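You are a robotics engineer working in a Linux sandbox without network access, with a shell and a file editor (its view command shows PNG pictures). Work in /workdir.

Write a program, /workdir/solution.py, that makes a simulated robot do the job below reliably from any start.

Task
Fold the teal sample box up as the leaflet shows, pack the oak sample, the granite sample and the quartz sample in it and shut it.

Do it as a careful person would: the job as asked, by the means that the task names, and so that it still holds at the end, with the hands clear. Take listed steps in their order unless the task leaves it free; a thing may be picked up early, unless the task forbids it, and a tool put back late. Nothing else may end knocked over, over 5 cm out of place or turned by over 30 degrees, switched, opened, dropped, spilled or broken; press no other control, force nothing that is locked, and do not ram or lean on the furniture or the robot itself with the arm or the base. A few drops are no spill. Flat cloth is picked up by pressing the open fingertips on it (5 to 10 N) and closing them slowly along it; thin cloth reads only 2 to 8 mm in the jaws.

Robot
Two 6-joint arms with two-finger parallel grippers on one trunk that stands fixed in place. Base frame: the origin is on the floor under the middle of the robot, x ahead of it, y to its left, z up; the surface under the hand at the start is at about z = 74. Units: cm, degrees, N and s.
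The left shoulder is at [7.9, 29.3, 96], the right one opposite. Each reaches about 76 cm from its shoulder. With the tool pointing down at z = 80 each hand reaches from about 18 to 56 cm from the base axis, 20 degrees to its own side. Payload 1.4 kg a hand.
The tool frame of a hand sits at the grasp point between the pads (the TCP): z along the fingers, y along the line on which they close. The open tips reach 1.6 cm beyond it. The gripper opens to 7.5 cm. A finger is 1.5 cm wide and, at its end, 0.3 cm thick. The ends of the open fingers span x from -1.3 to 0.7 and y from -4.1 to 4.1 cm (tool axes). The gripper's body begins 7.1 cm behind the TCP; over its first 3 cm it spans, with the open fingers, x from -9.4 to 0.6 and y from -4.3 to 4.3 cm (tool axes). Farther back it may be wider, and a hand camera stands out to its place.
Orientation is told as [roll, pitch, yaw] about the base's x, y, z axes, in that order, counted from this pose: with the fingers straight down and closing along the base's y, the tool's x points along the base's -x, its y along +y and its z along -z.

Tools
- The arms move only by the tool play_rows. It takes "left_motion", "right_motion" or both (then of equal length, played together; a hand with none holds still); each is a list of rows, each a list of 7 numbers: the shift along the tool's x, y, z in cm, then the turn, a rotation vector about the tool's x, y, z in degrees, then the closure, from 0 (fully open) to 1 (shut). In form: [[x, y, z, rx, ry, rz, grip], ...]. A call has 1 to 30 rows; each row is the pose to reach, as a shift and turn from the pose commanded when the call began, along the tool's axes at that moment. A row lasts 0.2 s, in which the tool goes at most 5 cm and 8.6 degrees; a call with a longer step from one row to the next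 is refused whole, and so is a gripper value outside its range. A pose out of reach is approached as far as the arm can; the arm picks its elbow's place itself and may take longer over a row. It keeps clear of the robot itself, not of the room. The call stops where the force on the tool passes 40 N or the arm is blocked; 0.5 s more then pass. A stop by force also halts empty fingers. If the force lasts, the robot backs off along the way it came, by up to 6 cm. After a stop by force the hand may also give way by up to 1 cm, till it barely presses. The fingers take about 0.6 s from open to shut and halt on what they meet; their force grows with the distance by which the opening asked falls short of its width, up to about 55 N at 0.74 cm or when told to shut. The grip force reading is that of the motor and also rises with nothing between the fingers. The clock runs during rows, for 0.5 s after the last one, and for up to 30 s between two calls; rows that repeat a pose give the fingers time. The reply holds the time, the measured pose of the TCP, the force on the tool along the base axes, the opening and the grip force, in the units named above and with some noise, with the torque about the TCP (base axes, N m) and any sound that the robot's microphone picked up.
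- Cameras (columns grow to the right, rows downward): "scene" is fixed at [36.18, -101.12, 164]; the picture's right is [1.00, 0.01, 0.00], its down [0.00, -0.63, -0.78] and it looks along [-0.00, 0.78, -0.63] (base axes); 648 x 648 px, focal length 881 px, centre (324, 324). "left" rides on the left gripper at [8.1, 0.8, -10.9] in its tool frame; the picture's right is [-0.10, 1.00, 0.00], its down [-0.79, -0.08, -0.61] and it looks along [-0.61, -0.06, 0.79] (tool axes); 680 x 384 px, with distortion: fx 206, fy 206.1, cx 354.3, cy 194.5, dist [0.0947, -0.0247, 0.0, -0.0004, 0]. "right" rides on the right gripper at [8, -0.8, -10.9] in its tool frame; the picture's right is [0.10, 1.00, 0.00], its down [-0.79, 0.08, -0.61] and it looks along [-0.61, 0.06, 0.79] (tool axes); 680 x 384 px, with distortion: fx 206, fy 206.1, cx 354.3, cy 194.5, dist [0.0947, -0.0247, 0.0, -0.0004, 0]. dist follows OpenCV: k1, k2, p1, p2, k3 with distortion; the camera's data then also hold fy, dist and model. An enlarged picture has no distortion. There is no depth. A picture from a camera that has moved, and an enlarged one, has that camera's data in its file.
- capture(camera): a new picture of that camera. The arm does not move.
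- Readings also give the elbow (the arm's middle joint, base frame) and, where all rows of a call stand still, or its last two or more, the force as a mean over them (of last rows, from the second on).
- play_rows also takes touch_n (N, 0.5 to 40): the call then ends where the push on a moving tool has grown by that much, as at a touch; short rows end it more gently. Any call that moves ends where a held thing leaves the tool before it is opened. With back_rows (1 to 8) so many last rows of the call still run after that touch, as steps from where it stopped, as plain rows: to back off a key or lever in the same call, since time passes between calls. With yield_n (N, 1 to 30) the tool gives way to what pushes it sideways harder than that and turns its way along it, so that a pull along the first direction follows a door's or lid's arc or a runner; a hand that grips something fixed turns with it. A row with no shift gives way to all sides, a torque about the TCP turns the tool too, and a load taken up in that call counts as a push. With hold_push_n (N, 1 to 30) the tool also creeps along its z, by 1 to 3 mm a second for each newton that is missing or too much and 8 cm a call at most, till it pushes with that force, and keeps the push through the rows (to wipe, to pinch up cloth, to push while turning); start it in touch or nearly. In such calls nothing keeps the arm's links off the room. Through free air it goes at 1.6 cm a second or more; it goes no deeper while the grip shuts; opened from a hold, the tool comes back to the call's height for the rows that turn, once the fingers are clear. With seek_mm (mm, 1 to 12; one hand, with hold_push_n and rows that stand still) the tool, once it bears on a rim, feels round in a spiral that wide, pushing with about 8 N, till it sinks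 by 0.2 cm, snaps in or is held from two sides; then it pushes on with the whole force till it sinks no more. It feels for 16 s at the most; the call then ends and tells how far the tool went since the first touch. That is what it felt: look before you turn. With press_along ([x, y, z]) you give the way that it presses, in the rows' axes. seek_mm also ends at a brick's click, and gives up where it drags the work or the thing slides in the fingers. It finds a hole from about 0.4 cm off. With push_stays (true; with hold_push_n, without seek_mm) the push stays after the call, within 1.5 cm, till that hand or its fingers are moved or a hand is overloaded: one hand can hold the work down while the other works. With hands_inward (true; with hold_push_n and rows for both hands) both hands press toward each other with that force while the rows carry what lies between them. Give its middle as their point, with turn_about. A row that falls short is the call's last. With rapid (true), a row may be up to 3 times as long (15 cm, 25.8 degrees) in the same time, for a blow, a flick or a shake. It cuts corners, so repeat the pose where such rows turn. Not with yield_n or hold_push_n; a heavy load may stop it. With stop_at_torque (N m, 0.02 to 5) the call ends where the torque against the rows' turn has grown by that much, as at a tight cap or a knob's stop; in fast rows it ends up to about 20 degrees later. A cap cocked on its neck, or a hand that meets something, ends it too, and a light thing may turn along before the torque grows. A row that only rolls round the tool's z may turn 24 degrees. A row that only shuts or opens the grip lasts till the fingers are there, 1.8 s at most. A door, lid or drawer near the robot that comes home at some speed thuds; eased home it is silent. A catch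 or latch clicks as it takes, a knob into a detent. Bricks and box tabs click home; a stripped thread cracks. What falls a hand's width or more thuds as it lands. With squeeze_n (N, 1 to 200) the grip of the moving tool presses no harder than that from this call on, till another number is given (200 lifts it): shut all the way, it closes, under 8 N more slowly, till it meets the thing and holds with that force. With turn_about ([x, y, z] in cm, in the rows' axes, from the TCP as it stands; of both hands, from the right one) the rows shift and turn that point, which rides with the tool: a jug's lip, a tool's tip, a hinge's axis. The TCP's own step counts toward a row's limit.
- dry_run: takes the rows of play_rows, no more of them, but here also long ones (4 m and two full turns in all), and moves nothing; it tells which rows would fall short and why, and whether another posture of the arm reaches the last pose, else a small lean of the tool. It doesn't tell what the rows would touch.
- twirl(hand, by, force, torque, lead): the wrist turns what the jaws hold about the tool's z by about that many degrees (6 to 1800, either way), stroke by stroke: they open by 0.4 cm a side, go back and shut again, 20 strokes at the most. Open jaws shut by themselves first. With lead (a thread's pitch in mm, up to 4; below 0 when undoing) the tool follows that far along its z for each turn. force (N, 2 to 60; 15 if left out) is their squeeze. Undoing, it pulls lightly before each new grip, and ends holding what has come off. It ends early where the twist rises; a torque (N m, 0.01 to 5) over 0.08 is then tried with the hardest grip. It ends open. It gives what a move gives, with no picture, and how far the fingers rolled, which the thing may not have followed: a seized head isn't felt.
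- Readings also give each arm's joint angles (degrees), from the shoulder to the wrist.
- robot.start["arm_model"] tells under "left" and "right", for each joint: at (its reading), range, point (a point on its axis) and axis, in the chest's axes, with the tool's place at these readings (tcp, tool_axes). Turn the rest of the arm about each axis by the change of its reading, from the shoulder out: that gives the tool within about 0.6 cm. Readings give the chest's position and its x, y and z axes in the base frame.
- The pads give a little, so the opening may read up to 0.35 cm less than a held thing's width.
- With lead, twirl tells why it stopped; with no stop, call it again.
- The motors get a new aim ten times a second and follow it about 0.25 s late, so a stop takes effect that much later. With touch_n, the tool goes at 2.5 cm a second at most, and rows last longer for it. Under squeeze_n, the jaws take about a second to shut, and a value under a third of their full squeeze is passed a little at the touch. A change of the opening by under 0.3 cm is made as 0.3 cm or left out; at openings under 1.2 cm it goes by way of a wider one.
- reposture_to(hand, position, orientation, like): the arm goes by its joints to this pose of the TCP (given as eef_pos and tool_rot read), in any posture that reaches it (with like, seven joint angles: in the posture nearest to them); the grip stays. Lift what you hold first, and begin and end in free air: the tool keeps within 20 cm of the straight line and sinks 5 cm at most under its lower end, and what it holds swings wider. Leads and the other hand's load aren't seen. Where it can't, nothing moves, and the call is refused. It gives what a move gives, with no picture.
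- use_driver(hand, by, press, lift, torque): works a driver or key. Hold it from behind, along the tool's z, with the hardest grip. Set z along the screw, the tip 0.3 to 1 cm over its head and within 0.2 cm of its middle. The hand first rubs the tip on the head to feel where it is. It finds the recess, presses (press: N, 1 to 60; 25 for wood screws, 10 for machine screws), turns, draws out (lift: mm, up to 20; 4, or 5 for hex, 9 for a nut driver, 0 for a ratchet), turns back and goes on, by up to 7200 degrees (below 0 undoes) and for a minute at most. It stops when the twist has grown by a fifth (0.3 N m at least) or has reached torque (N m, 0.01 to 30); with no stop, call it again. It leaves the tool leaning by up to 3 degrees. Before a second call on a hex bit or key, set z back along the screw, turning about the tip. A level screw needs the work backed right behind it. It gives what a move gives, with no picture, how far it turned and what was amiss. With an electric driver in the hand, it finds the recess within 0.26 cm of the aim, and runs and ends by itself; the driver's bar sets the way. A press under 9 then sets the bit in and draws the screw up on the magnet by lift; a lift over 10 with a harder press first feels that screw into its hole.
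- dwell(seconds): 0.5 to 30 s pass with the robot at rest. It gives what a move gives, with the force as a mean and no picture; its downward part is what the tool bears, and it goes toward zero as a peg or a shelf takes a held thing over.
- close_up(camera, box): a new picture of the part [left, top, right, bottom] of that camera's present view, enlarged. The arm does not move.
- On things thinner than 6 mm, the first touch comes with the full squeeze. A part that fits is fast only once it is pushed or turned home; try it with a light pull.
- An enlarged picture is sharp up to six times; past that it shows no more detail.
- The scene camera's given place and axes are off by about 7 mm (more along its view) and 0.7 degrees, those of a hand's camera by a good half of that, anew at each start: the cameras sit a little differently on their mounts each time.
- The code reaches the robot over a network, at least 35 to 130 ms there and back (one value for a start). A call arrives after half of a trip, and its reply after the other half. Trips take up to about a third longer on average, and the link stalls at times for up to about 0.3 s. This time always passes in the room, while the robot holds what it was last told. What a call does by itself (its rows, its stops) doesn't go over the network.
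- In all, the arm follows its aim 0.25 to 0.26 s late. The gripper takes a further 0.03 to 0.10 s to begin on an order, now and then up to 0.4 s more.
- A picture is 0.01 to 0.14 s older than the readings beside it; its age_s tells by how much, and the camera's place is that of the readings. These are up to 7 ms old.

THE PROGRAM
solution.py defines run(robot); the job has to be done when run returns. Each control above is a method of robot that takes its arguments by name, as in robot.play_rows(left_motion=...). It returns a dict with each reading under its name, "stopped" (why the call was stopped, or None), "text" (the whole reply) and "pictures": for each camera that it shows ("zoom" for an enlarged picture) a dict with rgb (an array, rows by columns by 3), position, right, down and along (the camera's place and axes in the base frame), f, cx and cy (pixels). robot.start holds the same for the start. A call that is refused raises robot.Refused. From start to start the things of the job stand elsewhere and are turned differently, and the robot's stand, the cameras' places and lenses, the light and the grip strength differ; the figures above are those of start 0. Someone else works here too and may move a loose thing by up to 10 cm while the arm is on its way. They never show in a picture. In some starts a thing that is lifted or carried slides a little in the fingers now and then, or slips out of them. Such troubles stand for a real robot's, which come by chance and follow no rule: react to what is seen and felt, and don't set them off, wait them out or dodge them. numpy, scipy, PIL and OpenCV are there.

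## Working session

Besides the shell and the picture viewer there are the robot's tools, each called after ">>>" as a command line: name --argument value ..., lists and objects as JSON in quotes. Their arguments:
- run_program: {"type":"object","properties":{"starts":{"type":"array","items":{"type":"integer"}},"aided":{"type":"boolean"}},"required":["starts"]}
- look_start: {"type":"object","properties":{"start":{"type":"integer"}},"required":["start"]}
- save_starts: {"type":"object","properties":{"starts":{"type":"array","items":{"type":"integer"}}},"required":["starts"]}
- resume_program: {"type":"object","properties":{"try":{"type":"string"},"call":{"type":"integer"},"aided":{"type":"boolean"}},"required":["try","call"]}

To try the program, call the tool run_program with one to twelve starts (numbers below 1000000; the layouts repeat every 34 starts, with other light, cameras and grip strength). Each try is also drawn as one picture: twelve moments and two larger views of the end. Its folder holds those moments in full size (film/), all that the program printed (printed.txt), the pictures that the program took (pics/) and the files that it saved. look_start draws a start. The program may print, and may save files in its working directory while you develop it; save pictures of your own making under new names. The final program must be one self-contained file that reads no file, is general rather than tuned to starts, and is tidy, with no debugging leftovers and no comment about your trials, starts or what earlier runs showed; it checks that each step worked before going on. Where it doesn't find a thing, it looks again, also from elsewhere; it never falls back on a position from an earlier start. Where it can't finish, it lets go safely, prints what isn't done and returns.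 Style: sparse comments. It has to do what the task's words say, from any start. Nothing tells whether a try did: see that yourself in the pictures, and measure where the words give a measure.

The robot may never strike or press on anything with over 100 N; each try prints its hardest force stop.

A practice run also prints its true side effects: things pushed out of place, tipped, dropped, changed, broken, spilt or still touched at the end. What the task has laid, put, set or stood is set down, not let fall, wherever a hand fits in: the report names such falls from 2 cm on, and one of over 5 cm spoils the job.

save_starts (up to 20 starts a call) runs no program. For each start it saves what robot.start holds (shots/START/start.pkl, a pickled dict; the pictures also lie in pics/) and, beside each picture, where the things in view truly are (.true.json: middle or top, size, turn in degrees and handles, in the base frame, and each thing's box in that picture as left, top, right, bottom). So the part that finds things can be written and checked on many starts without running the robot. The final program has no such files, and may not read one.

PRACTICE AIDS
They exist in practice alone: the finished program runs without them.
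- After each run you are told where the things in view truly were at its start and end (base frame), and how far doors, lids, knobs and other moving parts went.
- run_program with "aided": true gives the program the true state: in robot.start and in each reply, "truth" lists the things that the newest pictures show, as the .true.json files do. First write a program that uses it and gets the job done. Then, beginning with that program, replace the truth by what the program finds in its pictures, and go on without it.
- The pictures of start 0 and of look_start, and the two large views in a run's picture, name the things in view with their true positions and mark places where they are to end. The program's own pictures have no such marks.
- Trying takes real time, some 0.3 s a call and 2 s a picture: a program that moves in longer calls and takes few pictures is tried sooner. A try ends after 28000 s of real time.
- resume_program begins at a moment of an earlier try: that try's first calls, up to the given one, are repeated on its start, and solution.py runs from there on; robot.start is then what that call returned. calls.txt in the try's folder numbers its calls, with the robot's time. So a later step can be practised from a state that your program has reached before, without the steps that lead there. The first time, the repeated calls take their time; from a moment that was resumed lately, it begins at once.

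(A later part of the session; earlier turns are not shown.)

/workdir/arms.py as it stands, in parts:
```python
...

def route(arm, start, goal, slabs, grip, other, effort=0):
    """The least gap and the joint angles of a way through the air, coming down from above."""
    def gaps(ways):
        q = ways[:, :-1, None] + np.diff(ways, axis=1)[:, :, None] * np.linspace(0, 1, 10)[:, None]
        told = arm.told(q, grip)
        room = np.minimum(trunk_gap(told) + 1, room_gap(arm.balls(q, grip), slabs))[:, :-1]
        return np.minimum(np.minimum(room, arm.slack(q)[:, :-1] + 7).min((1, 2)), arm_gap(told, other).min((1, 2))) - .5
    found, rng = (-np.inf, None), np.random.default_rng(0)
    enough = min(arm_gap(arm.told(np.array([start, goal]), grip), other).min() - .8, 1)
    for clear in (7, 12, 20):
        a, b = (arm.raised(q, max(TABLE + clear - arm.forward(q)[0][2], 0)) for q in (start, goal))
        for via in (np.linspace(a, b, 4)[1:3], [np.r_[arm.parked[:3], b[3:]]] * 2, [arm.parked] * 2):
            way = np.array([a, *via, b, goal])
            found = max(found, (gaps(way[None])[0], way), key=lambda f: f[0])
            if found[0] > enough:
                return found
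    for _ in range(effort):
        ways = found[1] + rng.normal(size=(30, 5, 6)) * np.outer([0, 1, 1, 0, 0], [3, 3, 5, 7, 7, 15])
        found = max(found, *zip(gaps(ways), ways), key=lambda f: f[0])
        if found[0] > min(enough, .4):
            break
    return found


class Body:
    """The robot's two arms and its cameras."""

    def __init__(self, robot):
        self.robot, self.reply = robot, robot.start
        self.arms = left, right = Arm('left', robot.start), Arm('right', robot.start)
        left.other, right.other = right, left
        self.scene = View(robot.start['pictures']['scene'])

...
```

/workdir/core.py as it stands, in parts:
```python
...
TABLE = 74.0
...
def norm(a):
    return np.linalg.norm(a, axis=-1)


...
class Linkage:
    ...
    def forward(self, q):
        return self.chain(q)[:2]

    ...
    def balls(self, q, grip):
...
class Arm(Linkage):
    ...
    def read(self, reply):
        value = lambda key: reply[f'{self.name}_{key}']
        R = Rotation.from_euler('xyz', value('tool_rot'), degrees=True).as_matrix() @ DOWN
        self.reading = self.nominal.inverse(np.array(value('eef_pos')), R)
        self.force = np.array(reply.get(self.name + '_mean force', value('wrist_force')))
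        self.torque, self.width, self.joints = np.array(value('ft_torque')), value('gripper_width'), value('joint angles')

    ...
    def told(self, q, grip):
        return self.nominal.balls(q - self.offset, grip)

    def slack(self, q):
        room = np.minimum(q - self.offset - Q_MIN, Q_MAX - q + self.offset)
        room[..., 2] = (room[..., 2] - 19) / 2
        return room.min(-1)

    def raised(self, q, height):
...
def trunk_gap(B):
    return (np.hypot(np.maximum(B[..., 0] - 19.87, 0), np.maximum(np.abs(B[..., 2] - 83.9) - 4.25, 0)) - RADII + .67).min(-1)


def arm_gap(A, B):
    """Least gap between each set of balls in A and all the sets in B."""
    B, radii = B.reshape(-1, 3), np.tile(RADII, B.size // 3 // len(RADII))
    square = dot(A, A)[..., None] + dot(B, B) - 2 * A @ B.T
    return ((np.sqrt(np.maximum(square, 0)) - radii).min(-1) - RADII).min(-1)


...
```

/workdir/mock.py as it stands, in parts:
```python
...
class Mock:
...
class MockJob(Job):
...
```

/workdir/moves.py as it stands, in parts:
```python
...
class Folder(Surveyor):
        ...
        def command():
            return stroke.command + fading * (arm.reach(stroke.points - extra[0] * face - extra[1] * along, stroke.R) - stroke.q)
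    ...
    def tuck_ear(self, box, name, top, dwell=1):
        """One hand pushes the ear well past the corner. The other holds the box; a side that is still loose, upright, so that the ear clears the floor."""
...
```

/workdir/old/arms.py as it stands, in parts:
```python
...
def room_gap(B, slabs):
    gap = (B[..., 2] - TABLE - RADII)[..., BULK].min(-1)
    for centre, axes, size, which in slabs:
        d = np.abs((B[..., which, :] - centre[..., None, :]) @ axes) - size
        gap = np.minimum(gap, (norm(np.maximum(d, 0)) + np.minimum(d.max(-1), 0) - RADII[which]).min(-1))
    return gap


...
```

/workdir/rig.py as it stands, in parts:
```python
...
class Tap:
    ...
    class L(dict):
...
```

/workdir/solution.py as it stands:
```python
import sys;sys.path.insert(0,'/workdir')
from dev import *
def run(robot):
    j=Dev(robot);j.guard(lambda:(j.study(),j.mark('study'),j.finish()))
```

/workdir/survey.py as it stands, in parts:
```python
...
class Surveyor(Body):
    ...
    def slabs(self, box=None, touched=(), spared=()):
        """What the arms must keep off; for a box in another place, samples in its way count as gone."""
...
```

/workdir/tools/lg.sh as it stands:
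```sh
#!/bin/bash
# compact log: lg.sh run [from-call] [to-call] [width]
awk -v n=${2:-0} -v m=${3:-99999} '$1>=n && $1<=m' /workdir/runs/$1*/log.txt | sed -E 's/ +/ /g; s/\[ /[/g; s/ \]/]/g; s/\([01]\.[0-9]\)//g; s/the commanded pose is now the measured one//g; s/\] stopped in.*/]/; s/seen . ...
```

```bash
cd /workdir; tail -14 runs/087_start51/calls.txt | cut -c1-400; cat rig.py; cat mock.py; ls runs/087_start36 | head -40
```

```text
497 839.5 s play_rows
498 843.8 s play_rows
499 845.0 s play_rows
500 848.8 s play_rows
501 848.9 s close_up
502 850.0 s dwell
503 852.4 s play_rows
504 853.7 s play_rows
505 855.1 s play_rows
506 856.3 s play_rows
507 861.7 s play_rows
508 862.5 s play_rows
509 863.4 s play_rows
510 864.3 s play_rows
"""dev harness: counts calls, keeps truth, checkpoints"""
import pickle,json,time,numpy as np
from arms import *
from kin import to_rpy
np.set_printoptions(precision=1,suppress=True,linewidth=220)
LONG={'left wing':'left lid wing','right wing':'right lid wing','flap':'lid flap'}
class Tap:
    out=print
    def __init__(s,robot,start=None):
        s.mock=type(robot).__name__=='Mock';s.r=robot;s.start=dict(robot.start);s.n=0;s.shots=[];s.truth={};s.Refused=getattr(robot,'Refused',Exception);s.upd(robot.start)
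        if start is not None:s.resumed=robot.start;s.start=pickle.load(open(f'/workdir/shots/{start}/start.pkl','rb'))
    def upd(s,r):
        for t in r.get('truth',[]) or []: s.truth[t['name'].replace('teal sample box ','')]=t
    def __getattr__(s,f):
        def call(**kw):
            s.n+=1;r=getattr(s.r,f)(**kw);s.upd(r)
            if f not in('close_up','capture'):
                x=[l[:170] for l in r['text'].split('\n') if l.strip() and not l.startswith(('clock','left_','right_','chest','left joints','right joints','truth','stops so','hardest press'))]
                if x: s.out('  !!',x,r['stopped'],r['left_wrist_force'],r['right_wrist_force'])
            return r
        return call
    def true_box(s):
        t=s.truth['teal sample box'];return Box([*t['centre'][:2],t['yaw']],{k:s.truth.get(LONG.get(k,k),{}).get('now',0) for k in HINGES})
def overlay(box,v):
    im=v.rgb.copy();im[v.hidden>0]=im[v.hidden>0]//2+np.uint8([60,0,60]);P,N,g,o,w,due=edges(box,v,.3)
    for p,ok,d in zip(v.pixels(P)[0],w*(abs(o)<.15),due):
        if d>.05:cv2.circle(im,(int(round(p[0]*4)),int(round(p[1]*4))),4,(255,255,0) if ok>.3*d else (255,0,0),-1,cv2.LINE_AA,2)
    return im
def sheet(ims,path,cols=3,w=540):
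    ims=[cv2.resize(i,None,fx=min(w/i.shape[1],w*.57/i.shape[0]),fy=min(w/i.shape[1],w*.57/i.shape[0]),interpolation=cv2.INTER_AREA) for i in ims];h=int(w*.57)+1
    S=np.zeros((h*-(-len(ims)//cols),w*cols,3),np.uint8)
    for k,i in enumerate(ims):S[k//cols*h:,k%cols*w:][:i.shape[0],:i.shape[1]]=i
    cv2.imwrite(path,S[...,::-1])
def load_views(run,arms,who=None):
    """{call: View} of a run folder"""
    import glob
    files=sorted(glob.glob(f'{run}/pics/*_zoom.json'),key=lambda f:int(f.split('/')[-1].split('_')[0]));A={a.name:a for a in arms}
    shots=who or pickle.load(open(f'{run}/shots.pkl','rb'))
    class L(dict):
        def __missing__(s,n):
            i=[x[0] for x in shots].index(n);j=json.load(open(files[i-len(shots)]));j['rgb']=cv2.imread(files[i-len(shots)][:-4]+'png')[...,::-1].copy()
            v=s[n]=View(j,A.get(shots[i][1]));v.width=shots[i][2];return v
    V=L();V.shots=shots;return V
"""dev: kinematic mock of the whole job.  python mock.py layouts..."""
from rig import *
from job import *
import sys
class Mock:
    def __init__(s,n):
        s.start=pickle.load(open(f'/workdir/shots/{n}/start.pkl','rb'));s.r=dict(s.start);s.r['text']='';s.r['stopped']=None;s.calls=0;s.arm={h:Arm(h,s.start) for h in('left','right')};s.bad=[];s.pinch=False
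    def play_rows(s,**kw):
        s.calls+=1
        for h,a in s.arm.items():
            m=kw.get(h+'_motion')
            if m:
                p=np.array(s.r[h+'_eef_pos']);R=Rotation.from_euler('xyz',s.r[h+'_tool_rot'],degrees=True).as_matrix()@DOWN;m=np.array(m)
                P,Q=p+m[:,:3]@R.T,R@turn(m[:,3:6]);q=a.inverse(P,Q);g=trunk_gap(a.balls(q,m[-1,6])).min()
                if a.slack(q).min()<-5 or g<-.3:s.bad.append('%s slack %.0f trunk %.1f'%(h,a.slack(q).min(),g))
                s.r[h+'_eef_pos']=list(P[-1]);s.r[h+'_tool_rot']=list(to_rpy(Q[-1]));s.r[h+'_gripper_width']=7.5*(1-m[-1,6]) or (.9 if s.pinch else 6.9)
        return dict(s.r)
    def __getattr__(s,n):return lambda **k:dict(s.r)
class MockJob(Job):
    verbose=0;slow=0
    def log(s,*a):
        if s.verbose:print('  %4.0f'%(time.time()-s.t),*a)
        if a[0].startswith(('route','trouble')):s.story.append(a[0]+' '+' '.join(map(str,a[1:])))
    def tell(s,*a):pass
    def peek(s,*a):pass
    def mark(s,*a):pass
    def confirm(s,arm):pass
    def bear(s,*a):pass
    def push_over(s,st,n,a):s.must({st.arm:st.command[1:]})
    def check_grip(s,a):pass
    def glance(s,a,n,g):return g
    def find_samples(s,n):pass
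    def take_hold(s,arm,above,q,grip,squeeze=0):s.go(arm,above,grip);s.must({arm:[q]},1)
    def survey(s):s.park();s.stirred=[]
    def carry_out(s,move):
        L=move.gi_frame.f_locals;op=move.__name__;name=L.get('name');top=L.get('top');
        s.robot.pinch=op=='roll';super().carry_out(move);b=s.box
        if op=='crease':b.angle[name]=21
        if op in('sweep','tuck_ear'):
            b.angle[name]=.635*(top-16)+2
            if kind(name)=='side':b.angle.update({e:-35 for e in hanging_on(name)[1:]})
        if op=='square':b.angle[name]=91
        if op=='tuck_ear' and 'front' in name:b.angle[PANELS[name][0]]=91
        if op=='roll':s.clicked=s.pressed=True;b.angle.update({'front wall':90,'wall top':90,'inner wall':90})
        if op=='latch':s.clicked=s.pressed=True;b.angle.update({'wall top':90,'inner wall':90})
        if op=='lift_lid':b.angle.update({'back wall':8,'lid':5})
        if op=='shut':b.angle.update({'back wall':90,'lid':90})
        s.box=Box(b.pose,b.angle)
        s.story.append({'slide':'(%.0f,%.0f,%.0f)'%tuple(b.pose),'carry':'carry-%s'%name}.get(op,op[:2]+'-'+''.join(w[0] for w in (name or'').split())))
        s.story+=['!'+x for x in s.robot.bad];s.robot.bad.clear()
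def play(n,verbose=0):
    W=pickle.load(open('/workdir/scratch/worlds.pkl','rb'))[n];j=MockJob(Mock(n));j.t=time.time();j.verbose=verbose;j.story=[]
    j.box=Box(W['box']);j.leaflet=W['leaflet'];j.edge=W['edge'];j.loose=dict(W['samples'])
    p=grid(np.arange(24,62,3),np.arange(-57,64,3),(0,90));j.places=p[p[:,1]<max(46,W['samples']['oak'][1]+2)]
    j.play({a:[a.parked] for a in j.arms})
    try:j.finish();end='ok'
    except Trouble as t:end='FAILED '+str(t)
    print(n,end,'%.0fs'%(time.time()-j.t),' '.join(j.story),flush=True)
if __name__=='__main__':
    for n in sys.argv[1:]:
        if n!='v':play(int(n),'v' in sys.argv)
c121.pkl
c145.pkl
c173.pkl
c190.pkl
c213.pkl
c241.pkl
c266.pkl
c283.pkl
c307.pkl
c330.pkl
c368.pkl
c391.pkl
c415.pkl
c431.pkl
c72.pkl
c93.pkl
calls.txt
ears.pkl
film
film.png
log.txt
pics
printed.txt
shots.pkl
sides.pkl
solution.py
start.pkl
study.pkl
wall.pkl
```

```bash
cd /workdir; tools/lg.sh 087_start36 0 600 200 | grep -v " gate \| down " | tail -32; echo; tools/lg.sh 087_start44 50 200 200 | head -40
```

```text
356 TRUE [37.3 1.1 0.] ls 91 rs 92 lfe 90 rfe 90 lbe -34 rbe -41 fw 90 wt 81 iw 100
368 seen TRUE [37.3 1.1 0.] ls 91 rs 92 lfe 90 rfe 90 lbe -34 rbe -41 fw 90 wt 80 iw 98
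368 rolling the front wall [('latch', None)] [3.2]
377 landed r tip [37.8 -6.1 79.5] rpy [-0. -0. -65.] F [-0.1 -0.5 0.5] w 0.00 [37.7 -6.2 79.5]
378 latch r tip [37.7 -6.3 79.1] rpy [-1. -1. -65.] F [0.6 0.4 13.1] w 0.00 [37.7 -6.2 79.5] None
379 TRUE [37.3 1.1 0.] ls 91 rs 92 lfe 90 rfe 90 lbe -34 rbe -41 fw 90 wt 82 iw 97
380 latch r tip [37.7 -6.4 78.9] rpy [-0. -1. -65.] F [0.3 0.5 19.4] w 0.00 [37.7 -6.2 79.5] None
381 TRUE [37.3 1.1 0.] ls 91 rs 92 lfe 90 rfe 90 lbe -34 rbe -41 fw 90 wt 91 iw 88
382 latch r tip [37.4 -6.6 78.7] rpy [-1. -1. -65.] F [-0.4 0. 25.6] w 0.00 [37.7 -6.2 79.5] None
383 TRUE [37.3 1.1 0.] ls 91 rs 92 lfe 90 rfe 90 lbe -34 rbe -41 fw 90 wt 92 iw 87
391 seen TRUE [37.3 1.1 0.] ls 91 rs 92 lfe 90 rfe 90 lbe -34 rbe -41 fw 89 wt 92 iw 87
391 turning the back ears in [('tuck_ear', 'left back ear'), ('tuck_ear', 'right back ear')] [1.4 0.1]
398 hold l tip [41.7 18.8 74.] rpy [0. 19. 75.] F [1.8 -1.4 18.6] w 7.49 [41.7 18.4 74.3]
402 swept r tip [29. 5. 75.5] rpy [9. -7. 89.] F [4. 3.2 0.7] w 0.00 [30.6 6.1 76.2] [4.3 2. 0.1]
402 hold l tip [41.7 18.8 74.] rpy [1. 19. 75.] F [1.5 -1.4 18.4] w 7.49
403 TRUE [37.3 1.1 0.] ls 89 rs 92 lfe 90 rfe 90 lbe 172 rbe -41 fw 89 wt 92 iw 87
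415 seen TRUE [37.3 1. 0.] ls 89 rs 92 lfe 90 rfe 90 lbe 95 rbe -41 fw 89 wt 92 iw 87
415 turning the back ears in [('tuck_ear', 'right back ear')] [0.2]
415 station 1.3 [36.5 0. 2.5] 9
415 bring [36.5 0. 2.5] right side []
422 grip l tip [47.3 4.4 76.3] rpy [3. -0. -90.] F [-0.5 0.3 0.7] w 0.24 [47.2 4.5 76.3]
431 seen TRUE [36. 0.2 2.] ls 89 rs 92 lfe 90 rfe 90 lbe 95 rbe -41 fw 89 wt 92 iw 87
431 turning the back ears in [('tuck_ear', 'right back ear')] [1.4]
439 hold r tip [31.7 12.1 74.2] rpy [0. -19. 75.] F [0.2 -0.3 19.7] w 7.43 [32. 12.4 74.3]
443 swept l tip [45.1 5.2 77.3] rpy [-4. 1. 80.] F [-3.7 3.8 1.8] w 0.00 [43.4 5.4 76.2] [-4.4 1.9 0.1]
443 hold r tip [31.8 12.1 74.2] rpy [0. -19. 75.] F [-0.5 0.3 19.5] w 7.43
444 TRUE [36. 0.2 2.] ls 89 rs 89 lfe 90 rfe 90 lbe 95 rbe 172 fw 89 wt 92 iw 87
449 route gap -0.0
450 !! ['right hand : row 3 (row 3: the arm would meet the other arm; short by 1.3 cm and 3.0 degrees)'] None [2.3, -1.5, -0.1] [-1.6, 3.0, -0.2]
451 !! ['right hand : row 2 (row 2: the arm would meet the other arm; short by 3.2 cm and 8.0 degrees)'] None [1.8, -2.3, -0.6] [-0.7, 3.9, 0.6]
452 !! ['right hand : row 2 (row 2: the arm would meet the other arm; short by 3.7 cm and 8.0 degrees)'] None [2.3, -2.4, -0.6] [-0.8, 3.9, -0.1]
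453 !! ['right hand : row 2 (row 2: the arm would meet the other arm; short by 3.8 cm and 7.0 degrees)'] None [2.1, -3.1, 0.6] [-1.8, 3.9, -0.7]

51 study 0.71 [50.1 5. 176.4] [-0.2 0.3 0.2 -0.9 -1.8 0.7 -0.2 0. 0.2 -0.6 0.4 -0.1 -0. 0. 0.5] [-0.1 -0.1 0.6 -2.5 0.7 0. -0.6 0.4 0.2 0.3 -0.2 -0.2 -0.6 -0.1 -0.2]
51 samples {'oak': ((1.2393341694253623), ([65.8, 42.9, 101.7])), 'granite': ((1.4111367675191164), ([37.5, -41.4, 75.2])), 'quartz': ((1.5024198334240844), ([61.5, -46.4, 78.5]))} leaflet [76.9 4.9 -
51 raising the sides [('crease', 'left side'), ('crease', 'right side')] [-5. -3.1]
51 station 1.5 [39. 0. 158.] 6
51 bring [39. 0. 158.] inner wall []
57 landed l tip [49.7 20.5 74.1] rpy [-2. -10. -3.] F [-0.1 0.6 3.5] w 7.49 [0. 0.1 -0.2]
62 bear l tip [49.3 20.3 73.6] rpy [-2. -9. -3.] F [-0. 8.3 27.3] w 7.49 [-0.4 -0.1 -0.6] [-0.4 -0.1 -0.9] cop -2.3
63 clamp l tip [49.2 20.2 73.6] rpy [-2. -9. -3.] F [0.4 7.2 27.1] w 6.66 19.5
64 rolled l tip [49.4 19.4 75.6] rpy [40. -7. -9.] F [2.9 8.4 22.3] w 5.12
65 !! ['stopped in row 4 (left hand): the held thing left the tool; ']
76 seen TRUE [49.9 3.7 177.] iw 20
76 bring [39. 0. 158.] inner wall []
82 grip l tip [50.9 19.7 76.9] rpy [-40. -1. -3.] F [-0.9 0.1 0.3] w 0.00 [50.7 19.5 77.]
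82 trouble: the fingers missed the card
90 seen TRUE [49.8 2.5 177.] iw 20
90 bring [39. 0. 158.] inner wall []
97 grip l tip [48.6 18.1 76.8] rpy [-40. 0. -4.] F [-0.8 0.1 0.3] w 0.00 [48.6 18.3 77.]
97 trouble: the fingers missed the card
105 seen TRUE [49.8 0.5 177.] iw 20
105 bring [39. 0. 158.] inner wall []
111 grip l tip [50.8 16.3 77.1] rpy [-41. -9. 2.] F [-0.4 -0. 0.3] w 0.02 [50.5 16.2 77.]
111 trouble: the fingers missed the card
119 seen TRUE [49.6 -0.9 177.] iw 20
119 bring [39. 0. 158.] inner wall []
125 grip l tip [50.7 14.9 77.] rpy [-40. -1. -4.] F [-0.9 0.1 0.1] w 0.00 [50.4 14.9 77.]
125 trouble: the fingers missed the card
133 seen TRUE [49.5 -2.5 176.] iw 20
133 bring [39. 0. 158.] inner wall []
139 grip l tip [48.3 13.4 76.9] rpy [-40. -0. -3.] F [-0.4 0.1 0.4] w 0.00 [48.3 13.4 77.]
139 trouble: the fingers missed the card
147 seen TRUE [49.4 -4.1 177.] iw 21
147 bring [39. 0. 158.] inner wall []
154 grip l tip [50. 11.5 76.8] rpy [-41. -8. 2.] F [-0.1 0.5 0.5] w 0.22 [50.2 11.7 77.]
163 seen TRUE [38.6 -2. 157.] iw 21
163 raising the sides [('crease', 'left side'), ('crease', 'right side')] [1.8 -1.]
170 landed r tip [46.7 -11.8 74.1] rpy [2. 0. 67.] F [-1.4 -0.8 2.8] w 7.50 [-0. -0.1 -0.1]
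175 bear r tip [46. -11.7 73.7] rpy [4. 1. 67.] F [2.9 -2.6 27.5] w 7.49 [-0.7 -0.1 -0.3] [-0.7 -0. -0.8] cop 0.9
176 clamp r tip [45.9 -11.7 73.7] rpy [4. 1. 67.] F [5.4 -2.6 27.] w 6.86 18.9
177 rolled r tip [44.8 -11.4 75.3] rpy [-38. 1. 67.] F [7.9 -4. 25.3] w 4.66
186 seen TRUE [37.4 -1.4 156.] ls 24 iw 21
```

```bash
cd /workdir; awk '$1>=76 && $1<=163' runs/087_start44/log.txt | grep "seen\|confirm" | cut -c1-200; echo; tools/lg.sh 087_start44 318 420 200 | grep -v " down " | head -48
```

```text
76   seen 0.77 [ 49.8   4.  176.6] wt 11(0.6) iw 12(1.0) TRUE [ 49.9   3.7 177. ] iw 20
80 confirm 0.77 [0.1 0.3 0. ]
90   seen 0.77 [ 49.7   2.7 176.5] wt 11(0.5) iw 13(1.0) TRUE [ 49.8   2.5 177. ] iw 20
94 confirm 0.74 [ 0.1  0.3 -0. ]
105   seen 0.76 [ 49.6   0.8 176.7] wt 12(0.5) iw 14(1.0) TRUE [ 49.8   0.5 177. ] iw 20
109 confirm 0.76 [ 0.   0.1 -0.1]
119   seen 0.75 [ 49.5  -0.5 176.7] wt 11(0.6) iw 13(1.0) TRUE [ 49.6  -0.9 177. ] iw 20
123 confirm 0.77 [ 0.1 -0.  -0.1]
133   seen 0.74 [ 49.4  -2.1 176.5] wt 11(0.5) iw 14(1.0) TRUE [ 49.5  -2.5 176. ] iw 20
136 confirm 0.75 [ 0.1 -0.  -0.1]
147   seen 0.74 [ 49.3  -3.8 176.8] wt 10(0.5) iw 13(1.0) TRUE [ 49.4  -4.1 177. ] iw 21
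151 confirm 0.75 [ 0.  -0.1 -0.1]
163   seen 0.73 [ 38.5  -1.7 156.8] fw -3(0.0) wt 13(0.3) iw 16(0.9) TRUE [ 38.6  -2.  157. ] iw 21

323 seen TRUE [38.4 -0.1 178.] ls 92 rs 90 lfe 95 rfe -29 lbe -13 rbe -33 iw 21
323 turning the front ears in [('tuck_ear', 'right front ear')] [-1]
323 station 1.5 [41. 0. 187.5] 6
323 bring [41. 0. 187.5] left side []
330 grip l tip [47.9 2.6 76.3] rpy [4. -10. -93.] F [-0. -0. 1.3] w 0.26 [48. 2.8 76.3]
340 seen TRUE [40.5 -0.2 -174.] ls 92 rs 90 lfe 95 rfe -29 lbe -13 rbe -33 iw 21
340 turning the front ears in [('tuck_ear', 'right front ear')] [-1]
340 station 1.5 [41. 0. 187.5] 6
340 bring [41. 0. 187.5] left side []
346 grip r tip [50.5 -4.9 76.3] rpy [3. 0. -84.] F [0.5 -0.2 1.] w 0.26 [50.5 -4.9 76.3]
356 seen TRUE [40.7 -0.1 -173.] ls 92 rs 90 lfe 95 rfe -29 lbe -8 rbe -33 iw 21
356 turning the front ears in [('tuck_ear', 'right front ear')] [1.4]
362 grip r tip [31.8 -6.7 76.5] rpy [-2. -38. 98.] F [-0.1 -0.2 1.6] w 0.24 [31.8 -6.8 76.6]
363 hold r tip [31.8 -7.1 76.4] rpy [-2. -37. 97.] F [0.3 0.6 13.6] w 0.24 [31.8 -6.8 76.6]
366 swept l tip [31.2 3.7 76.3] rpy [-10. -21. -73.] F [2.1 2.4 1.3] w 0.00 [33. 3.9 76.2] [4. 2.5 0.1]
366 hold r tip [31.8 -7.1 76.4] rpy [-2. -37. 97.] F [-0.4 -0.5 15.5] w 0.24
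367 TRUE [40.7 0. -173.] ls 92 rs 88 lfe 94 rfe 172 lbe -8 rbe -8 iw 21
380 seen TRUE [40.6 -0.2 -173.] ls 92 rs 91 lfe 94 rfe 94 lbe -8 rbe -18 iw 21
380 rolling the front wall [('roll', None)] [0.9]
387 hold r tip [40.5 -1.4 74.1] rpy [12. 7. -29.] F [0.3 0.1 16.4] w 0.00 [40.7 -0.9 74.3]
392 rolled l tip [39.1 7. 75.5] rpy [-1. -14. 7.] F [-1.6 0.4 3.9] w 2.70 [-0.6 -0.3 0.2]
393 TRUE [40.6 -0.2 -173.] ls 92 rs 91 lfe 90 rfe 90 lbe -8 rbe -18 fw 88 wt 92 iw 62
397 low l tip [39.3 7.2 75.2] rpy [0. -14. 7.] F [-1.4 -1.4 2.4] w 2.69 [-0.3 -0.1 -0.2]
398 TRUE [40.6 -0.2 -173.] ls 92 rs 91 lfe 90 rfe 90 lbe -8 rbe -18 fw 89 wt 97 iw 60
399 pinch l tip [39.1 7.7 75.3] rpy [0. -14. 7.] F [0.4 0.3 1.6] w 0.86
400 TRUE [40.6 -0.2 -173.] ls 92 rs 91 lfe 90 rfe 90 lbe -8 rbe -18 fw 90 wt 70 iw 110
401 eased l tip [39.1 7.7 75.3] rpy [0. -14. 7.] F [0.8 -0.2 1.3] w 0.86 38.2
402 eased l tip [39.1 7.7 75.3] rpy [0. -14. 7.] F [0.9 0. 1.1] w 0.86 37.0
403 eased l tip [39.1 7.7 75.3] rpy [0. -14. 7.] F [0.9 -0.1 0.7] w 0.86 38.2
404 eased l tip [39.1 7.7 75.3] rpy [0. -14. 7.] F [0.8 0.1 0.8] w 0.86 37.7
405 eased l tip [39.1 7.7 75.3] rpy [0. -14. 7.] F [1. -0.1 0.9] w 0.86 38.0
406 seated l tip [38.9 7.9 75.] rpy [0. -13. 7.] F [-0.1 0.2 22.1] w 0.86 None
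407 TRUE [40.6 -0.2 -173.] ls 92 rs 91 lfe 90 rfe 90 lbe -8 rbe -18 fw 90 wt 70 iw 110
419 seen TRUE [40.6 -0.2 -173.] ls 92 rs 91 lfe 90 rfe 90 lbe -8 rbe -18 fw 90 wt 70 iw 108
419 rolling the front wall [('latch', None)] [3.2]
```

```bash
cd /workdir; grep -H "eased\|seated\|pinch " runs/07[2-9]*/log.txt runs/08*/log.txt | sed -E 's/runs\///; s/\/log.txt//; s/tip \[[^]]*\] rpy \[[^]]*\]//; s/ +/ /g' | cut -c1-110 | head -90; grep -n "def seat" -A14 runs/074*/solution.py old/*.py 2>/dev/null | head -40
```

```text
072_start25:230 pinch l F [ 1. -0.4 2.6] w 0.84
072_start25:232 eased l F [ 1.8 -1.1 2. ] w 0.84 42.6
072_start25:234 eased l F [ 1.9 -1.1 2.1] w 0.84 42.6
072_start25:268 pinch l F [ 1. -1. -0.] w 0.84
072_start25:270 eased l F [ 0.8 -1.1 -0.2] w 0.84 42.5
072_start25:272 eased l F [ 0.9 -1.1 -0.3] w 0.84 42.4
073_start25:230 pinch l F [0.4 0.4 2.1] w 0.84
073_start25:278 pinch l F [-0.9 0.2 -1. ] w 0.84
074_start25:230 pinch l F [ 1.1 -0.9 1.7] w 0.84
074_start25:231 pinch l F [ 1.1 -0.9 1.7] w 0.84 58.8 None
074_start25:275 pinch l F [ 0.9 -0.8 0.2] w 0.84
074_start25:276 pinch l F [ 0.9 -0.8 0.2] w 0.84 50.1 None
074_start25:323 pinch l F [ 0.3 -1. 0.8] w 0.84
074_start25:324 pinch l F [ 0.3 -1. 0.8] w 0.84 58.3 None
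075_start25:230 pinch l F [ 0.7 -0.4 1.9] w 0.84
075_start25:232 eased l F [ 0.4 -0.1 0.9] w 0.87 18.8
075_start25:234 eased l F [ 0.5 -0.4 1. ] w 0.91 7.6
075_start25:267 pinch l F [ 0.2 -0.8 -0.7] w 0.84
075_start25:269 eased l F [ 0.4 -0.9 0.8] w 0.84 47.0
075_start25:271 eased l F [ 0.3 -0.8 1. ] w 0.84 46.0
075_start25:305 pinch l F [ 0.9 -1.4 -1.6] w 0.84
075_start25:307 eased l F [ 0.8 -1.1 -1.2] w 0.87 18.6
075_start25:309 eased l F [ 0.9 -1.2 -1.6] w 0.91 7.2
075_start25:343 pinch l F [ 1.8 -1.6 -0.8] w 0.84
075_start25:345 eased l F [ 2.2 -1.8 0.1] w 0.87 18.4
075_start25:347 eased l F [ 0.8 -0.9 -0.1] w 0.91 8.1
076_start25:247 pinch l F [ 1.5 -0.6 1. ] w 0.84
076_start25:249 eased l F [ 1. -1. 0.9] w 0.87 19.0
076_start25:251 eased l F [ 0.3 -0.4 0.6] w 0.91 6.9
077_start25:247 pinch l F [ 2. -2.4 -0.6] w 0.84
077_start25:249 eased l F [ 0.1 -1. -1.8] w 0.87 18.6
077_start25:251 eased l F [-0.2 -0.9 -1.9] w 0.91 6.9
078_start25:230 pinch l F [ 1.6 -0.1 2.9] w 0.84
078_start25:232 eased l F [ 1.2 -0.7 0.6] w 0.87 18.4
078_start25:233 eased l F [ 0.9 -0.5 0.7] w 0.91 7.6
078_start25:234 seated l F [ 0.5 0. 17.7] w 0.91 None
084_start13:292 pinch r F [ 0.2 -2.3 2.2] w 1.50
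084_start13:320 pinch r F [1.7 1.4 1.9] w 0.85
084_start13:322 eased r F [0.7 1.2 1.6] w 0.90 17.6
084_start13:323 eased r F [1. 1.5 1.9] w 0.90 10.8
084_start13:324 seated r F [ 0.2 1.9 13.6] w 0.91 None
084_start13:354 pinch r F [2.2 3. 1. ] w 0.86
084_start13:356 eased r F [1.3 2.6 1.1] w 0.91 17.4
084_start13:357 eased r F [1.4 2.3 0.6] w 0.91 11.4
084_start13:358 seated r F [-0.5 0.8 14.7] w 0.94 click, click
084_start13:386 pinch r F [1.3 0.8 0.7] w 0.86
084_start13:388 eased r F [1.1 0.9 0.8] w 0.91 17.3
084_start13:389 eased r F [1.4 1.1 1. ] w 0.91 10.8
084_start13:390 seated r F [-0.3 0.5 15.1] w 0.93 None
084_start13:418 pinch r F [1.1 1.3 0.6] w 0.86
084_start13:420 eased r F [1.1 1.5 0.4] w 0.91 17.2
084_start13:421 eased r F [0.9 1.4 0.5] w 0.91 11.5
084_start13:422 seated r F [ 1.4 1.6 13.5] w 0.91 None
084_start21:305 pinch r F [ 0.5 -2.6 1.7] w 1.52
084_start21:333 pinch r F [ 1.8 1.6 -0.1] w 0.84
084_start21:335 eased r F [ 1.5 1.6 -0. ] w 0.88 18.2
084_start21:336 eased r F [0.4 1.5 0.1] w 0.92 7.5
084_start21:337 seated r F [ 1. 1.3 17.3] w 0.92 None
084_start21:367 pinch r F [-0.3 0.8 0. ] w 0.84
084_start21:369 eased r F [-0.2 1.2 0.1] w 0.84 31.4
084_start21:370 eased r F [-0.3 0.9 0.2] w 0.84 31.1
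084_start21:371 eased r F [-0.2 1.1 0.1] w 0.84 31.1
084_start21:372 eased r F [-0.5 0.9 0.1] w 0.84 31.0
084_start21:373 eased r F [-0.2 1. -0. ] w 0.84 31.1
084_start21:374 seated r F [-1.9 -0.2 24.1] w 0.84 None
084_start21:405 pinch r F [2. 2.6 0.7] w 0.84
084_start21:407 eased r F [1.2 2.2 1.1] w 0.88 17.6
084_start21:408 eased r F [0.9 2. 0.7] w 0.92 7.4
084_start21:409 seated r F [-0.4 0. 18.7] w 0.92 None
084_start21:437 pinch r F [0.1 1.8 1.3] w 0.84
084_start21:439 eased r F [0.2 1.3 0.9] w 0.88 19.0
084_start21:440 eased r F [0.4 1.3 1. ] w 0.92 7.5
084_start21:441 seated r F [ 1.6 1.2 15.6] w 0.92 None
084_start6:391 pinch l F [0.3 2.8 2.8] w 1.42
084_start6:419 pinch l F [ 1.5 -1.7 1.4] w 0.84
084_start6:421 eased l F [ 1.1 -1.5 0.7] w 0.90 18.3
084_start6:422 eased l F [ 0.8 -1.2 0.3] w 0.93 7.2
084_start6:423 seated l F [-0.5 -1.4 13.4] w 0.93 None
084_start6:453 pinch l F [ 3.8 -3.5 1.4] w 0.87
084_start6:455 eased l F [ 2.2 -2.6 0.5] w 0.90 18.2
084_start6:456 eased l F [ 0.2 -1.1 -0. ] w 0.93 7.5
084_start6:457 seated l F [-0.8 -0.2 17.5] w 0.93 None
084_start6:485 pinch l F [ 0.4 -0.9 0.7] w 0.84
084_start6:487 eased l F [ 0.5 -0.9 0.8] w 0.90 18.6
084_start6:488 eased l F [ 0.4 -0.9 0.8] w 0.93 7.7
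084_start6:489 seated l F [ 3. -1.4 13.8] w 0.93 None
084_start6:517 pinch l F [ 2.5 -1.7 1.2] w 0.84
084_start6:519 eased l F [ 1.1 -1.4 0.7] w 0.90 18.5
084_start6:520 eased l F [ 1.5 -1.2 0.7] w 0.93 7.7
084_start6:521 seated l F [ 0.4 -0.9 17.6] w 0.93 None
runs/074_start25/solution.py:4:    def seat(j,arm):
runs/074_start25/solution.py-5-        def show(t):j.tell(arm,t,j.reply[arm.name+'_grasp_force'],j.reply.get('heard'))
runs/074_start25/solution.py-6-        show('pinch')
runs/074_start25/solution.py-7-        for w,n in((0,8),(0,200),(0,15),(0,8),(0,200),(.7,200),(0,200),(.9,200),(0,200),(.8,200)):
runs/074_start25/solution.py-8-            j.jaws(arm,1-w/7.5,6,squeeze_n=n);show('w%.2f sq%d'%(w,n))
runs/074_start25/solution.py-9-        j.peek()
runs/074_start25/solution.py-10-        q, tip = arm.now, arm.tip()
runs/074_start25/solution.py-11-        for force in (12, 19, 26):
runs/074_start25/solution.py-12-            j.must({arm: [arm.loaded(q, tip, -Z * force)]}, speed=1);show('push');j.peek()
runs/074_start25/solution.py-13-def run(robot):
runs/074_start25/solution.py-14-    j=T(robot,'/workdir/runs/069_start25/c215.pkl')
runs/074_start25/solution.py-15-    def f():
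runs/074_start25/solution.py-16-        j.work('rolling the front wall', j.front_wall, (39, 2, 10), 3)
runs/074_start25/solution.py-17-    j.guard(f)
--
old/job.py:138:    def seat(s):
old/job.py-139-        A=s.arms;h=s.pinching;g=OTHER[h];H,e,n,m=s.box.crease('front wall');nu=np.degrees(np.arctan2(n[1],n[0]));on=[-1.8,0,.3]
old/job.py-140-        O=np.array([(side,yaw,roll,pitch) for side in(0,180) for yaw in(-30,-15,0,15,30) for roll in(-20,-10,0,10,20) for pitch in(25,35)],float)
old/job.py-141-        R=turn(n,O[:,2])@turn(Z,nu+180+O[:,0]+O[:,1])@DOWN@turn(Y,O[:,3]);C=abs(O[:,1])/40+abs(O[:,2])/20+O[:,0]/300
old/job.py-142-        av=(balls(h,A.measured(h),.9),balls(h,A.q[h],.9));pl=[]
old/job.py-143-        for u in(-7.5,-5.5,5.5,7.5):
old/job.py-144-            P=s.box.point('floor',u,-7.7,5.5);f=Stroke(g,R,[P,P+Z*2],[[0,0,-32],[0,0,0]],on,cost=C,avoid=av);pl.append((f.score,f,P))
old/job.py-145-        _,f,P=max(pl,key=lambda p:p[0]);print('seat',P,to_rpy(f.R[0]),f.margin)
old/job.py-146-        A.play({g:[A.measured(g)]},rest=0);s.go(g,f.q[1]);tell(A,g,'edge %s'%A.tip(g,on))
old/job.py-147-        for F in(8,16,24,30,35):
old/job.py-148-            A.play({g:[loaded(g,f.q[0],P,-Z*F)]},speed=1.2);tell(A,g,'edge %s'%A.tip(g,on));s.robot.sync(s.box,11,H)
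old/job.py-149-            if F==16:A.jaws(h,1-1.3/7.5,3);tell(A,h)
old/job.py-150-        s.robot.save('d5',s)
old/job.py-151-        A.play({g:[f.q[1]]});s.robot.sync(s.box,11,H)
old/job.py-152-        A.play({h:[A.measured(h)]});A.jaws(h,.1);A.play({h:[A.raised(h,A.q[h],7)]},rest=0);s.robot.sync(s.box)
--
old/job_oldapi.py:138:    def seat(s):
old/job_oldapi.py-139-        A=s.arms;h=s.pinching;g=OTHER[h];H,e,n,m=s.box.crease('front wall');nu=np.degrees(np.arctan2(n[1],n[0]));on=[-1.8,0,.3]
old/job_oldapi.py-140-        O=np.array([(side,yaw,roll,pitch) for side in(0,180) for yaw in(-30,-15,0,15,30) for roll in(-20,-10,0,10,20) for pitch in(25,35)],float)
old/job_oldapi.py-141-        R=turn(n,O[:,2])@turn(Z,nu+180+O[:,0]+O[:,1])@DOWN@turn(Y,O[:,3]);C=abs(O[:,1])/40+abs(O[:,2])/20+O[:,0]/300
old/job_oldapi.py-142-        av=(balls(h,A.measured(h),.9),balls(h,A.q[h],.9));pl=[]
old/job_oldapi.py-143-        for u in(-7.5,-5.5,5.5,7.5):
old/job_oldapi.py-144-            P=s.box.point('floor',u,-7.7,5.5);f=Stroke(g,R,[P,P+Z*2],[[0,0,-32],[0,0,0]],on,cost=C,avoid=av);pl.append((f.score,f,P))
old/job_oldapi.py-145-        _,f,P=max(pl,key=lambda p:p[0]);print('seat',P,to_rpy(f.R[0]),f.margin)
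old/job_oldapi.py-146-        A.play({g:[A.measured(g)]},rest=0);s.go(g,f.q[1]);tell(A,g,'edge %s'%A.tip(g,on))
```

```bash
cd /workdir; tools/lg.sh 074 228 250 170 | cut -c1-150; grep -H "eased\|seated" runs/08[5-7]*/log.txt | sed -E 's/runs\///; s/\/log.txt//; s/tip \[[^]]*\] rpy \[[^]]*\]//; s/ +/ /g' | cut -c1-110 | head -30
```

```text
228 rolled l tip [44.2 -0.1 75.8] rpy [-1. -14. -4.] F [-1.5 0.8 3.] w 2.43 [-0.3 -0.1 0.]
229 TRUE [43.8 -7.8 176.] ls 90 rs 91 lfe 90 rfe 90 lbe -18 rbe -43 fw 88 wt 82 iw 74
230 pinch l tip [44.2 0.5 75.9] rpy [-0. -14. -4.] F [1.1 -0.9 1.7] w 0.84
231 TRUE [43.9 -7.8 176.] ls 90 rs 91 lfe 90 rfe 90 lbe -18 rbe -43 fw 90 wt 69 iw 111
231 pinch l tip [44.2 0.5 75.9] rpy [-0. -14. -4.] F [1.1 -0.9 1.7] w 0.84 58.8 None
232 w0.00 sq8 l tip [44.2 0.5 75.9] rpy [-0. -14. -4.] F [0.9 -0.6 0.8] w 0.91 9.9 None
233 w0.00 sq200 l tip [44.2 0.5 75.9] rpy [-0. -14. -4.] F [1. -0.7 1.2] w 0.84 58.8 None
234 w0.00 sq15 l tip [44.3 0.6 75.9] rpy [-0. -14. -4.] F [1.1 -0.7 0.9] w 0.87 18.0 None
235 w0.00 sq8 l tip [44.3 0.6 75.9] rpy [-0. -14. -4.] F [0.7 -0.6 1.] w 0.91 7.6 None
236 w0.00 sq200 l tip [44.3 0.6 75.9] rpy [-0. -14. -4.] F [1.1 -1.1 1.2] w 0.84 58.9 None
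237 w0.70 sq200 l tip [44.3 0.6 75.9] rpy [-0. -14. -4.] F [0.5 -0.6 0.6] w 0.91 15.1 None
238 w0.00 sq200 l tip [44.3 0.6 75.9] rpy [-0. -14. -4.] F [0.7 -0.5 0.9] w 0.84 58.9 None
239 w0.90 sq200 l tip [44.4 0.6 75.9] rpy [0. -15. -4.] F [0.3 -0.2 1.4] w 0.91 5.9 None
240 w0.00 sq200 l tip [44.4 0.6 75.9] rpy [0. -15. -4.] F [1.1 -0.7 1.3] w 0.84 59.0 None
241 w0.80 sq200 l tip [44.4 0.6 75.9] rpy [0. -15. -4.] F [1.1 -0.9 1.5] w 0.84 58.8 None
242 TRUE [43.9 -7.8 176.] ls 90 rs 91 lfe 90 rfe 90 lbe -18 rbe -43 fw 90 wt 69 iw 111
243 push l tip [44.3 0.7 75.7] rpy [0. -14. -4.] F [0.7 -0.2 11.2] w 0.84 59.1 None
244 TRUE [43.8 -7.8 176.] ls 90 rs 91 lfe 90 rfe 90 lbe -18 rbe -43 fw 90 wt 69 iw 111
245 push l tip [44.2 0.7 75.6] rpy [0. -14. -4.] F [1. -0.8 18.4] w 0.84 58.9 None
246 TRUE [43.8 -7.8 176.] ls 90 rs 91 lfe 90 rfe 90 lbe -18 rbe -43 fw 90 wt 69 iw 111
247 push l tip [44. 0.9 75.4] rpy [1. -14. -4.] F [-0.4 0.7 25.1] w 0.84 58.8 None
248 TRUE [43.8 -7.8 176.] ls 90 rs 91 lfe 90 rfe 90 lbe -18 rbe -43 fw 90 wt 69 iw 111
085_start13:300 eased r F [0.7 0.3 1.3] w 0.90 18.1
085_start13:301 eased r F [0.8 0.4 1.4] w 0.91 10.9
085_start13:302 seated r F [ 1.4 1.4 15.9] w 0.91 click, click
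086_start21:311 eased r F [1.3 0.6 1.8] w 0.88 18.8
086_start21:312 eased r F [0.7 0.5 1.4] w 0.92 8.0
086_start21:313 seated r F [ 1. 0.6 19.1] w 0.92 click, click
087_start36:353 eased r F [1. 0.2 0.5] w 0.89 18.9
087_start36:354 eased r F [ 1. 0.6 -0.1] w 0.92 6.5
087_start36:355 seated r F [ 1.3 0.5 17.6] w 0.94 click, click
087_start44:401 eased l F [ 0.8 -0.2 1.3] w 0.86 38.2
087_start44:402 eased l F [0.9 0. 1.1] w 0.86 37.0
087_start44:403 eased l F [ 0.9 -0.1 0.7] w 0.86 38.2
087_start44:404 eased l F [0.8 0.1 0.8] w 0.86 37.7
087_start44:405 eased l F [ 1. -0.1 0.9] w 0.86 38.0
087_start44:406 seated l F [-0.1 0.2 22.1] w 0.86 None
087_start51:450 eased l F [ 0.5 -0.5 0.8] w 0.88 17.6
087_start51:451 eased l F [ 0.4 -0.3 0.7] w 0.92 11.5
087_start51:452 seated l F [ 0.3 -0.2 18.1] w 0.94 click, click
```

```bash
cd /workdir; cat exp.py; cat > scratch/t40.py <<'E'
import sys;sys.path.insert(0,'/workdir')
from mock import *
import dev
def load(ck,n):
    m,start,state,truth=pickle.load(open(f'/workdir/runs/{ck}.pkl','rb'))
    j=MockJob(Mock(n));j.__dict__.update(state);j.story=[];j.t=time.time();j.verbose=1
    return j
for ck,n,name in(('087_start36/c431',2,'right back ear'),('087_start51/c489',17,'left back ear')):
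    j=load(ck,n)
    mv=j.tuck_ear(j.box,name,155);print(next(mv));L=mv.gi_frame.f_locals;st,h=L['stroke'],L['holder'];a,b=st.arm,h.arm
    print(a.name,'gaps along stroke',arm_gap(a.told(st.q,1),b.told(h.q[0],0)),arm_gap(a.told(st.command,1),b.told(h.command[0],0)))
    back=st.q[L['angle']>65][::-1];up=a.raised(back[-1],5);hu=b.raised(h.q[0],4)
    print('raised',arm_gap(a.told(up,1),b.told(h.q[0],0)),'both',arm_gap(a.told(up,1),b.told(hu,0)),up,hu)
    for nm,(x,qx,y,qy) in dict(stroke_first_holder_down=(a,up,b,h.q[0]),stroke_first=(a,up,b,hu),holder_first=(b,hu,a,up),start=(a,st.q[0],b,h.q[0])).items():
        print(nm,[round(route(x,qx,x.parked,j.slabs(),0,y.told(qy[None],0),e)[0],1) for e in(0,10)])
    G=np.sqrt(((a.told(up,1)[:,None]-b.told(hu,0))**2).sum(-1))-RADII[:,None]-RADII;i=np.unravel_index(G.argmin(),G.shape);print(i,len(RADII),a.told(up,1)[i[0]],b.told(hu,0)[i[1]])
E
python scratch/t40.py
```

```text
from dev import *
import moves
class T(Dev):
    keys=None;focus=None
    def must(j,paths,*grip,**o):
        (arm,p),=list(paths.items())[:1]
        if len(p)>5 and j.focus and len(paths)==1:
            for i in range(len(p)):
                j.play({arm:p[i:i+1]},*[g[i:i+1] if np.ndim(g) else g for g in grip],**{**o,'rest':1})
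                H,_,out,_=j.box.crease(j.focus);t=arm.tip()-H
                j.look(None,H+grid((-11,11),(-11,11),(0,5)))
                j.log(i+1,'tip %.1f %.1f F %.1f %.1f'%(t@out,t[2],-arm.force@out,-arm.force[2]),j.truly(j.keys))
            return
        super().must(paths,*grip,**o)
1.3946478759901764
left gaps along stroke [3.7 4.7 4.5 4.  3.8 2.7 2.5 2.1 1.9] [6.2 5.1 4.2 3.3 3.4 1.9 2.2 3.5 5.9]
raised 1.9253896722729922 both 2.8592839321362513 [-22.5  39.1  73.8  67.1  -0.  -80.6] [ 57.3  49.8  62.5  48.6  -6.  -16.7]
stroke_first_holder_down [np.float64(-1.9), np.float64(-0.5)]
stroke_first [np.float64(-2.5), np.float64(0.2)]
holder_first [np.float64(-1.2), np.float64(-0.2)]
start [np.float64(0.5), np.float64(1.7)]
(np.int64(22), np.int64(27)) 47 [39.9 12.9 91.6] [36.2 14.6 90.2]
1.0195326338432686
right gaps along stroke [6.7 6.8 6.  4.5 3.6 2.9 2.4 2.3 2.9] [8.2 7.  5.1 3.4 2.5 2.9 3.9 5.8 8.5]
raised 2.523173451209469 both 2.6529067188125675 [19.7 24.5 97.  58.5 -0.  94.7] [-65.8  59.2  44.3  58.2   8.1  22.9]
stroke_first_holder_down [np.float64(-2.4), np.float64(-0.0)]
stroke_first [np.float64(-1.7), np.float64(-0.9)]
holder_first [np.float64(-3.3), np.float64(0.1)]
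start [np.float64(-0.3), np.float64(-0.3)]
(np.int64(42), np.int64(37)) 47 [ 32.  -20.7 111.2] [ 26.3 -14.8 104. ]
```

```bash
cd /workdir; cat tools/ed.py; cp arms.py old/arms_087.py; python - <<'E'
import sys;sys.path.insert(0,'tools')
s=open('arms.py').read()
a=s.index('def route(');b=s.index('class Body')
new='''def route(arm, start, goal, slabs, grip, other, effort=0):
    """The least gap and the joint angles of a way through the air, coming down from above."""
    def gaps(q):
        told = arm.told(q, grip)
        return np.min([trunk_gap(told) + 1, room_gap(arm.balls(q, grip), slabs), arm.slack(q) + 7], 0), arm_gap(told, other)

    def clearer(q):
        steps = q + rng.normal(size=(200, 6)) * [2, 2, 3, 4, 4, 8]
        room, apart = gaps(np.array([(q + steps) / 2, steps]))
        merit = 3 * np.minimum(np.minimum(room, apart).min(0), 2) + np.minimum(apart[1], 6) - norm((steps - arm.parked) / [8, 20, 20, 20, 20, 60])
        return steps[np.argmax(merit)]

    def lifted(clear):
        return [[arm.raised(q, max(TABLE + clear - arm.forward(q)[0][2], 0))] for q in (start, goal)]
    found, rng, ends = (-np.inf, None), np.random.default_rng(0), lifted(7)
    enough = min(gaps(np.array([start, goal]))[1].min() - .8, 1)
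    for trial in range(3 + effort):
        if trial > 2:
            ends = [end + [clearer(end[-1])] for end in ends]
        first, last = lifted((7, 12, 20)[trial]) if trial < 3 else ends
        for via in ([], [np.r_[arm.parked[:3], last[-1][3:]]], [arm.parked]):
            way = np.array([start, *first, *via, *last[::-1], goal])
            room, apart = gaps(np.linspace(way[:-1], way[1:], 16))
            found = max(found, (min(room[:, 1:-1].min(), apart.min()) - .5, way[1:]), key=lambda f: f[0])
            if found[0] > enough:
                return found
    return found


'''
open('arms.py','w').write(s[:a]+new+s[b:])
E
time python scratch/t40.py
```

```text
def sub(path,old,new,count=1):
    s=open(path).read();assert old in s,(path,old);open(path,'w').write(s.replace(old,new,count))
def between(path,a,b,new):
    s=open(path).read();i=s.index(a);j=s.index(b,i) if b else len(s);open(path,'w').write(s[:i]+new+s[j:])
1.3946478759901764
left gaps along stroke [3.7 4.7 4.5 4.  3.8 2.7 2.5 2.1 1.9] [6.2 5.1 4.2 3.3 3.4 1.9 2.2 3.5 5.9]
raised 1.9253896722729922 both 2.8592839321362513 [-22.5  39.1  73.8  67.1  -0.  -80.6] [ 57.3  49.8  62.5  48.6  -6.  -16.7]
stroke_first_holder_down [np.float64(-1.9), np.float64(0.2)]
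stroke_first [np.float64(-2.5), np.float64(-0.2)]
holder_first [np.float64(-1.5), np.float64(-0.3)]
start [np.float64(0.5), np.float64(0.5)]
(np.int64(22), np.int64(27)) 47 [39.9 12.9 91.6] [36.2 14.6 90.2]
1.0195326338432686
right gaps along stroke [6.7 6.8 6.  4.5 3.6 2.9 2.4 2.3 2.9] [8.2 7.  5.1 3.4 2.5 2.9 3.9 5.8 8.5]
raised 2.523173451209469 both 2.6529067188125675 [19.7 24.5 97.  58.5 -0.  94.7] [-65.8  59.2  44.3  58.2   8.1  22.9]
stroke_first_holder_down [np.float64(-2.4), np.float64(-0.3)]
stroke_first [np.float64(-1.7), np.float64(-0.8)]
holder_first [np.float64(-3.9), np.float64(0.0)]
start [np.float64(-0.3), np.float64(-0.3)]
(np.int64(42), np.int64(37)) 47 [ 32.  -20.7 111.2] [ 26.3 -14.8 104. ]
real	0m6.407s
user	0m6.131s
sys	0m0.147s
```

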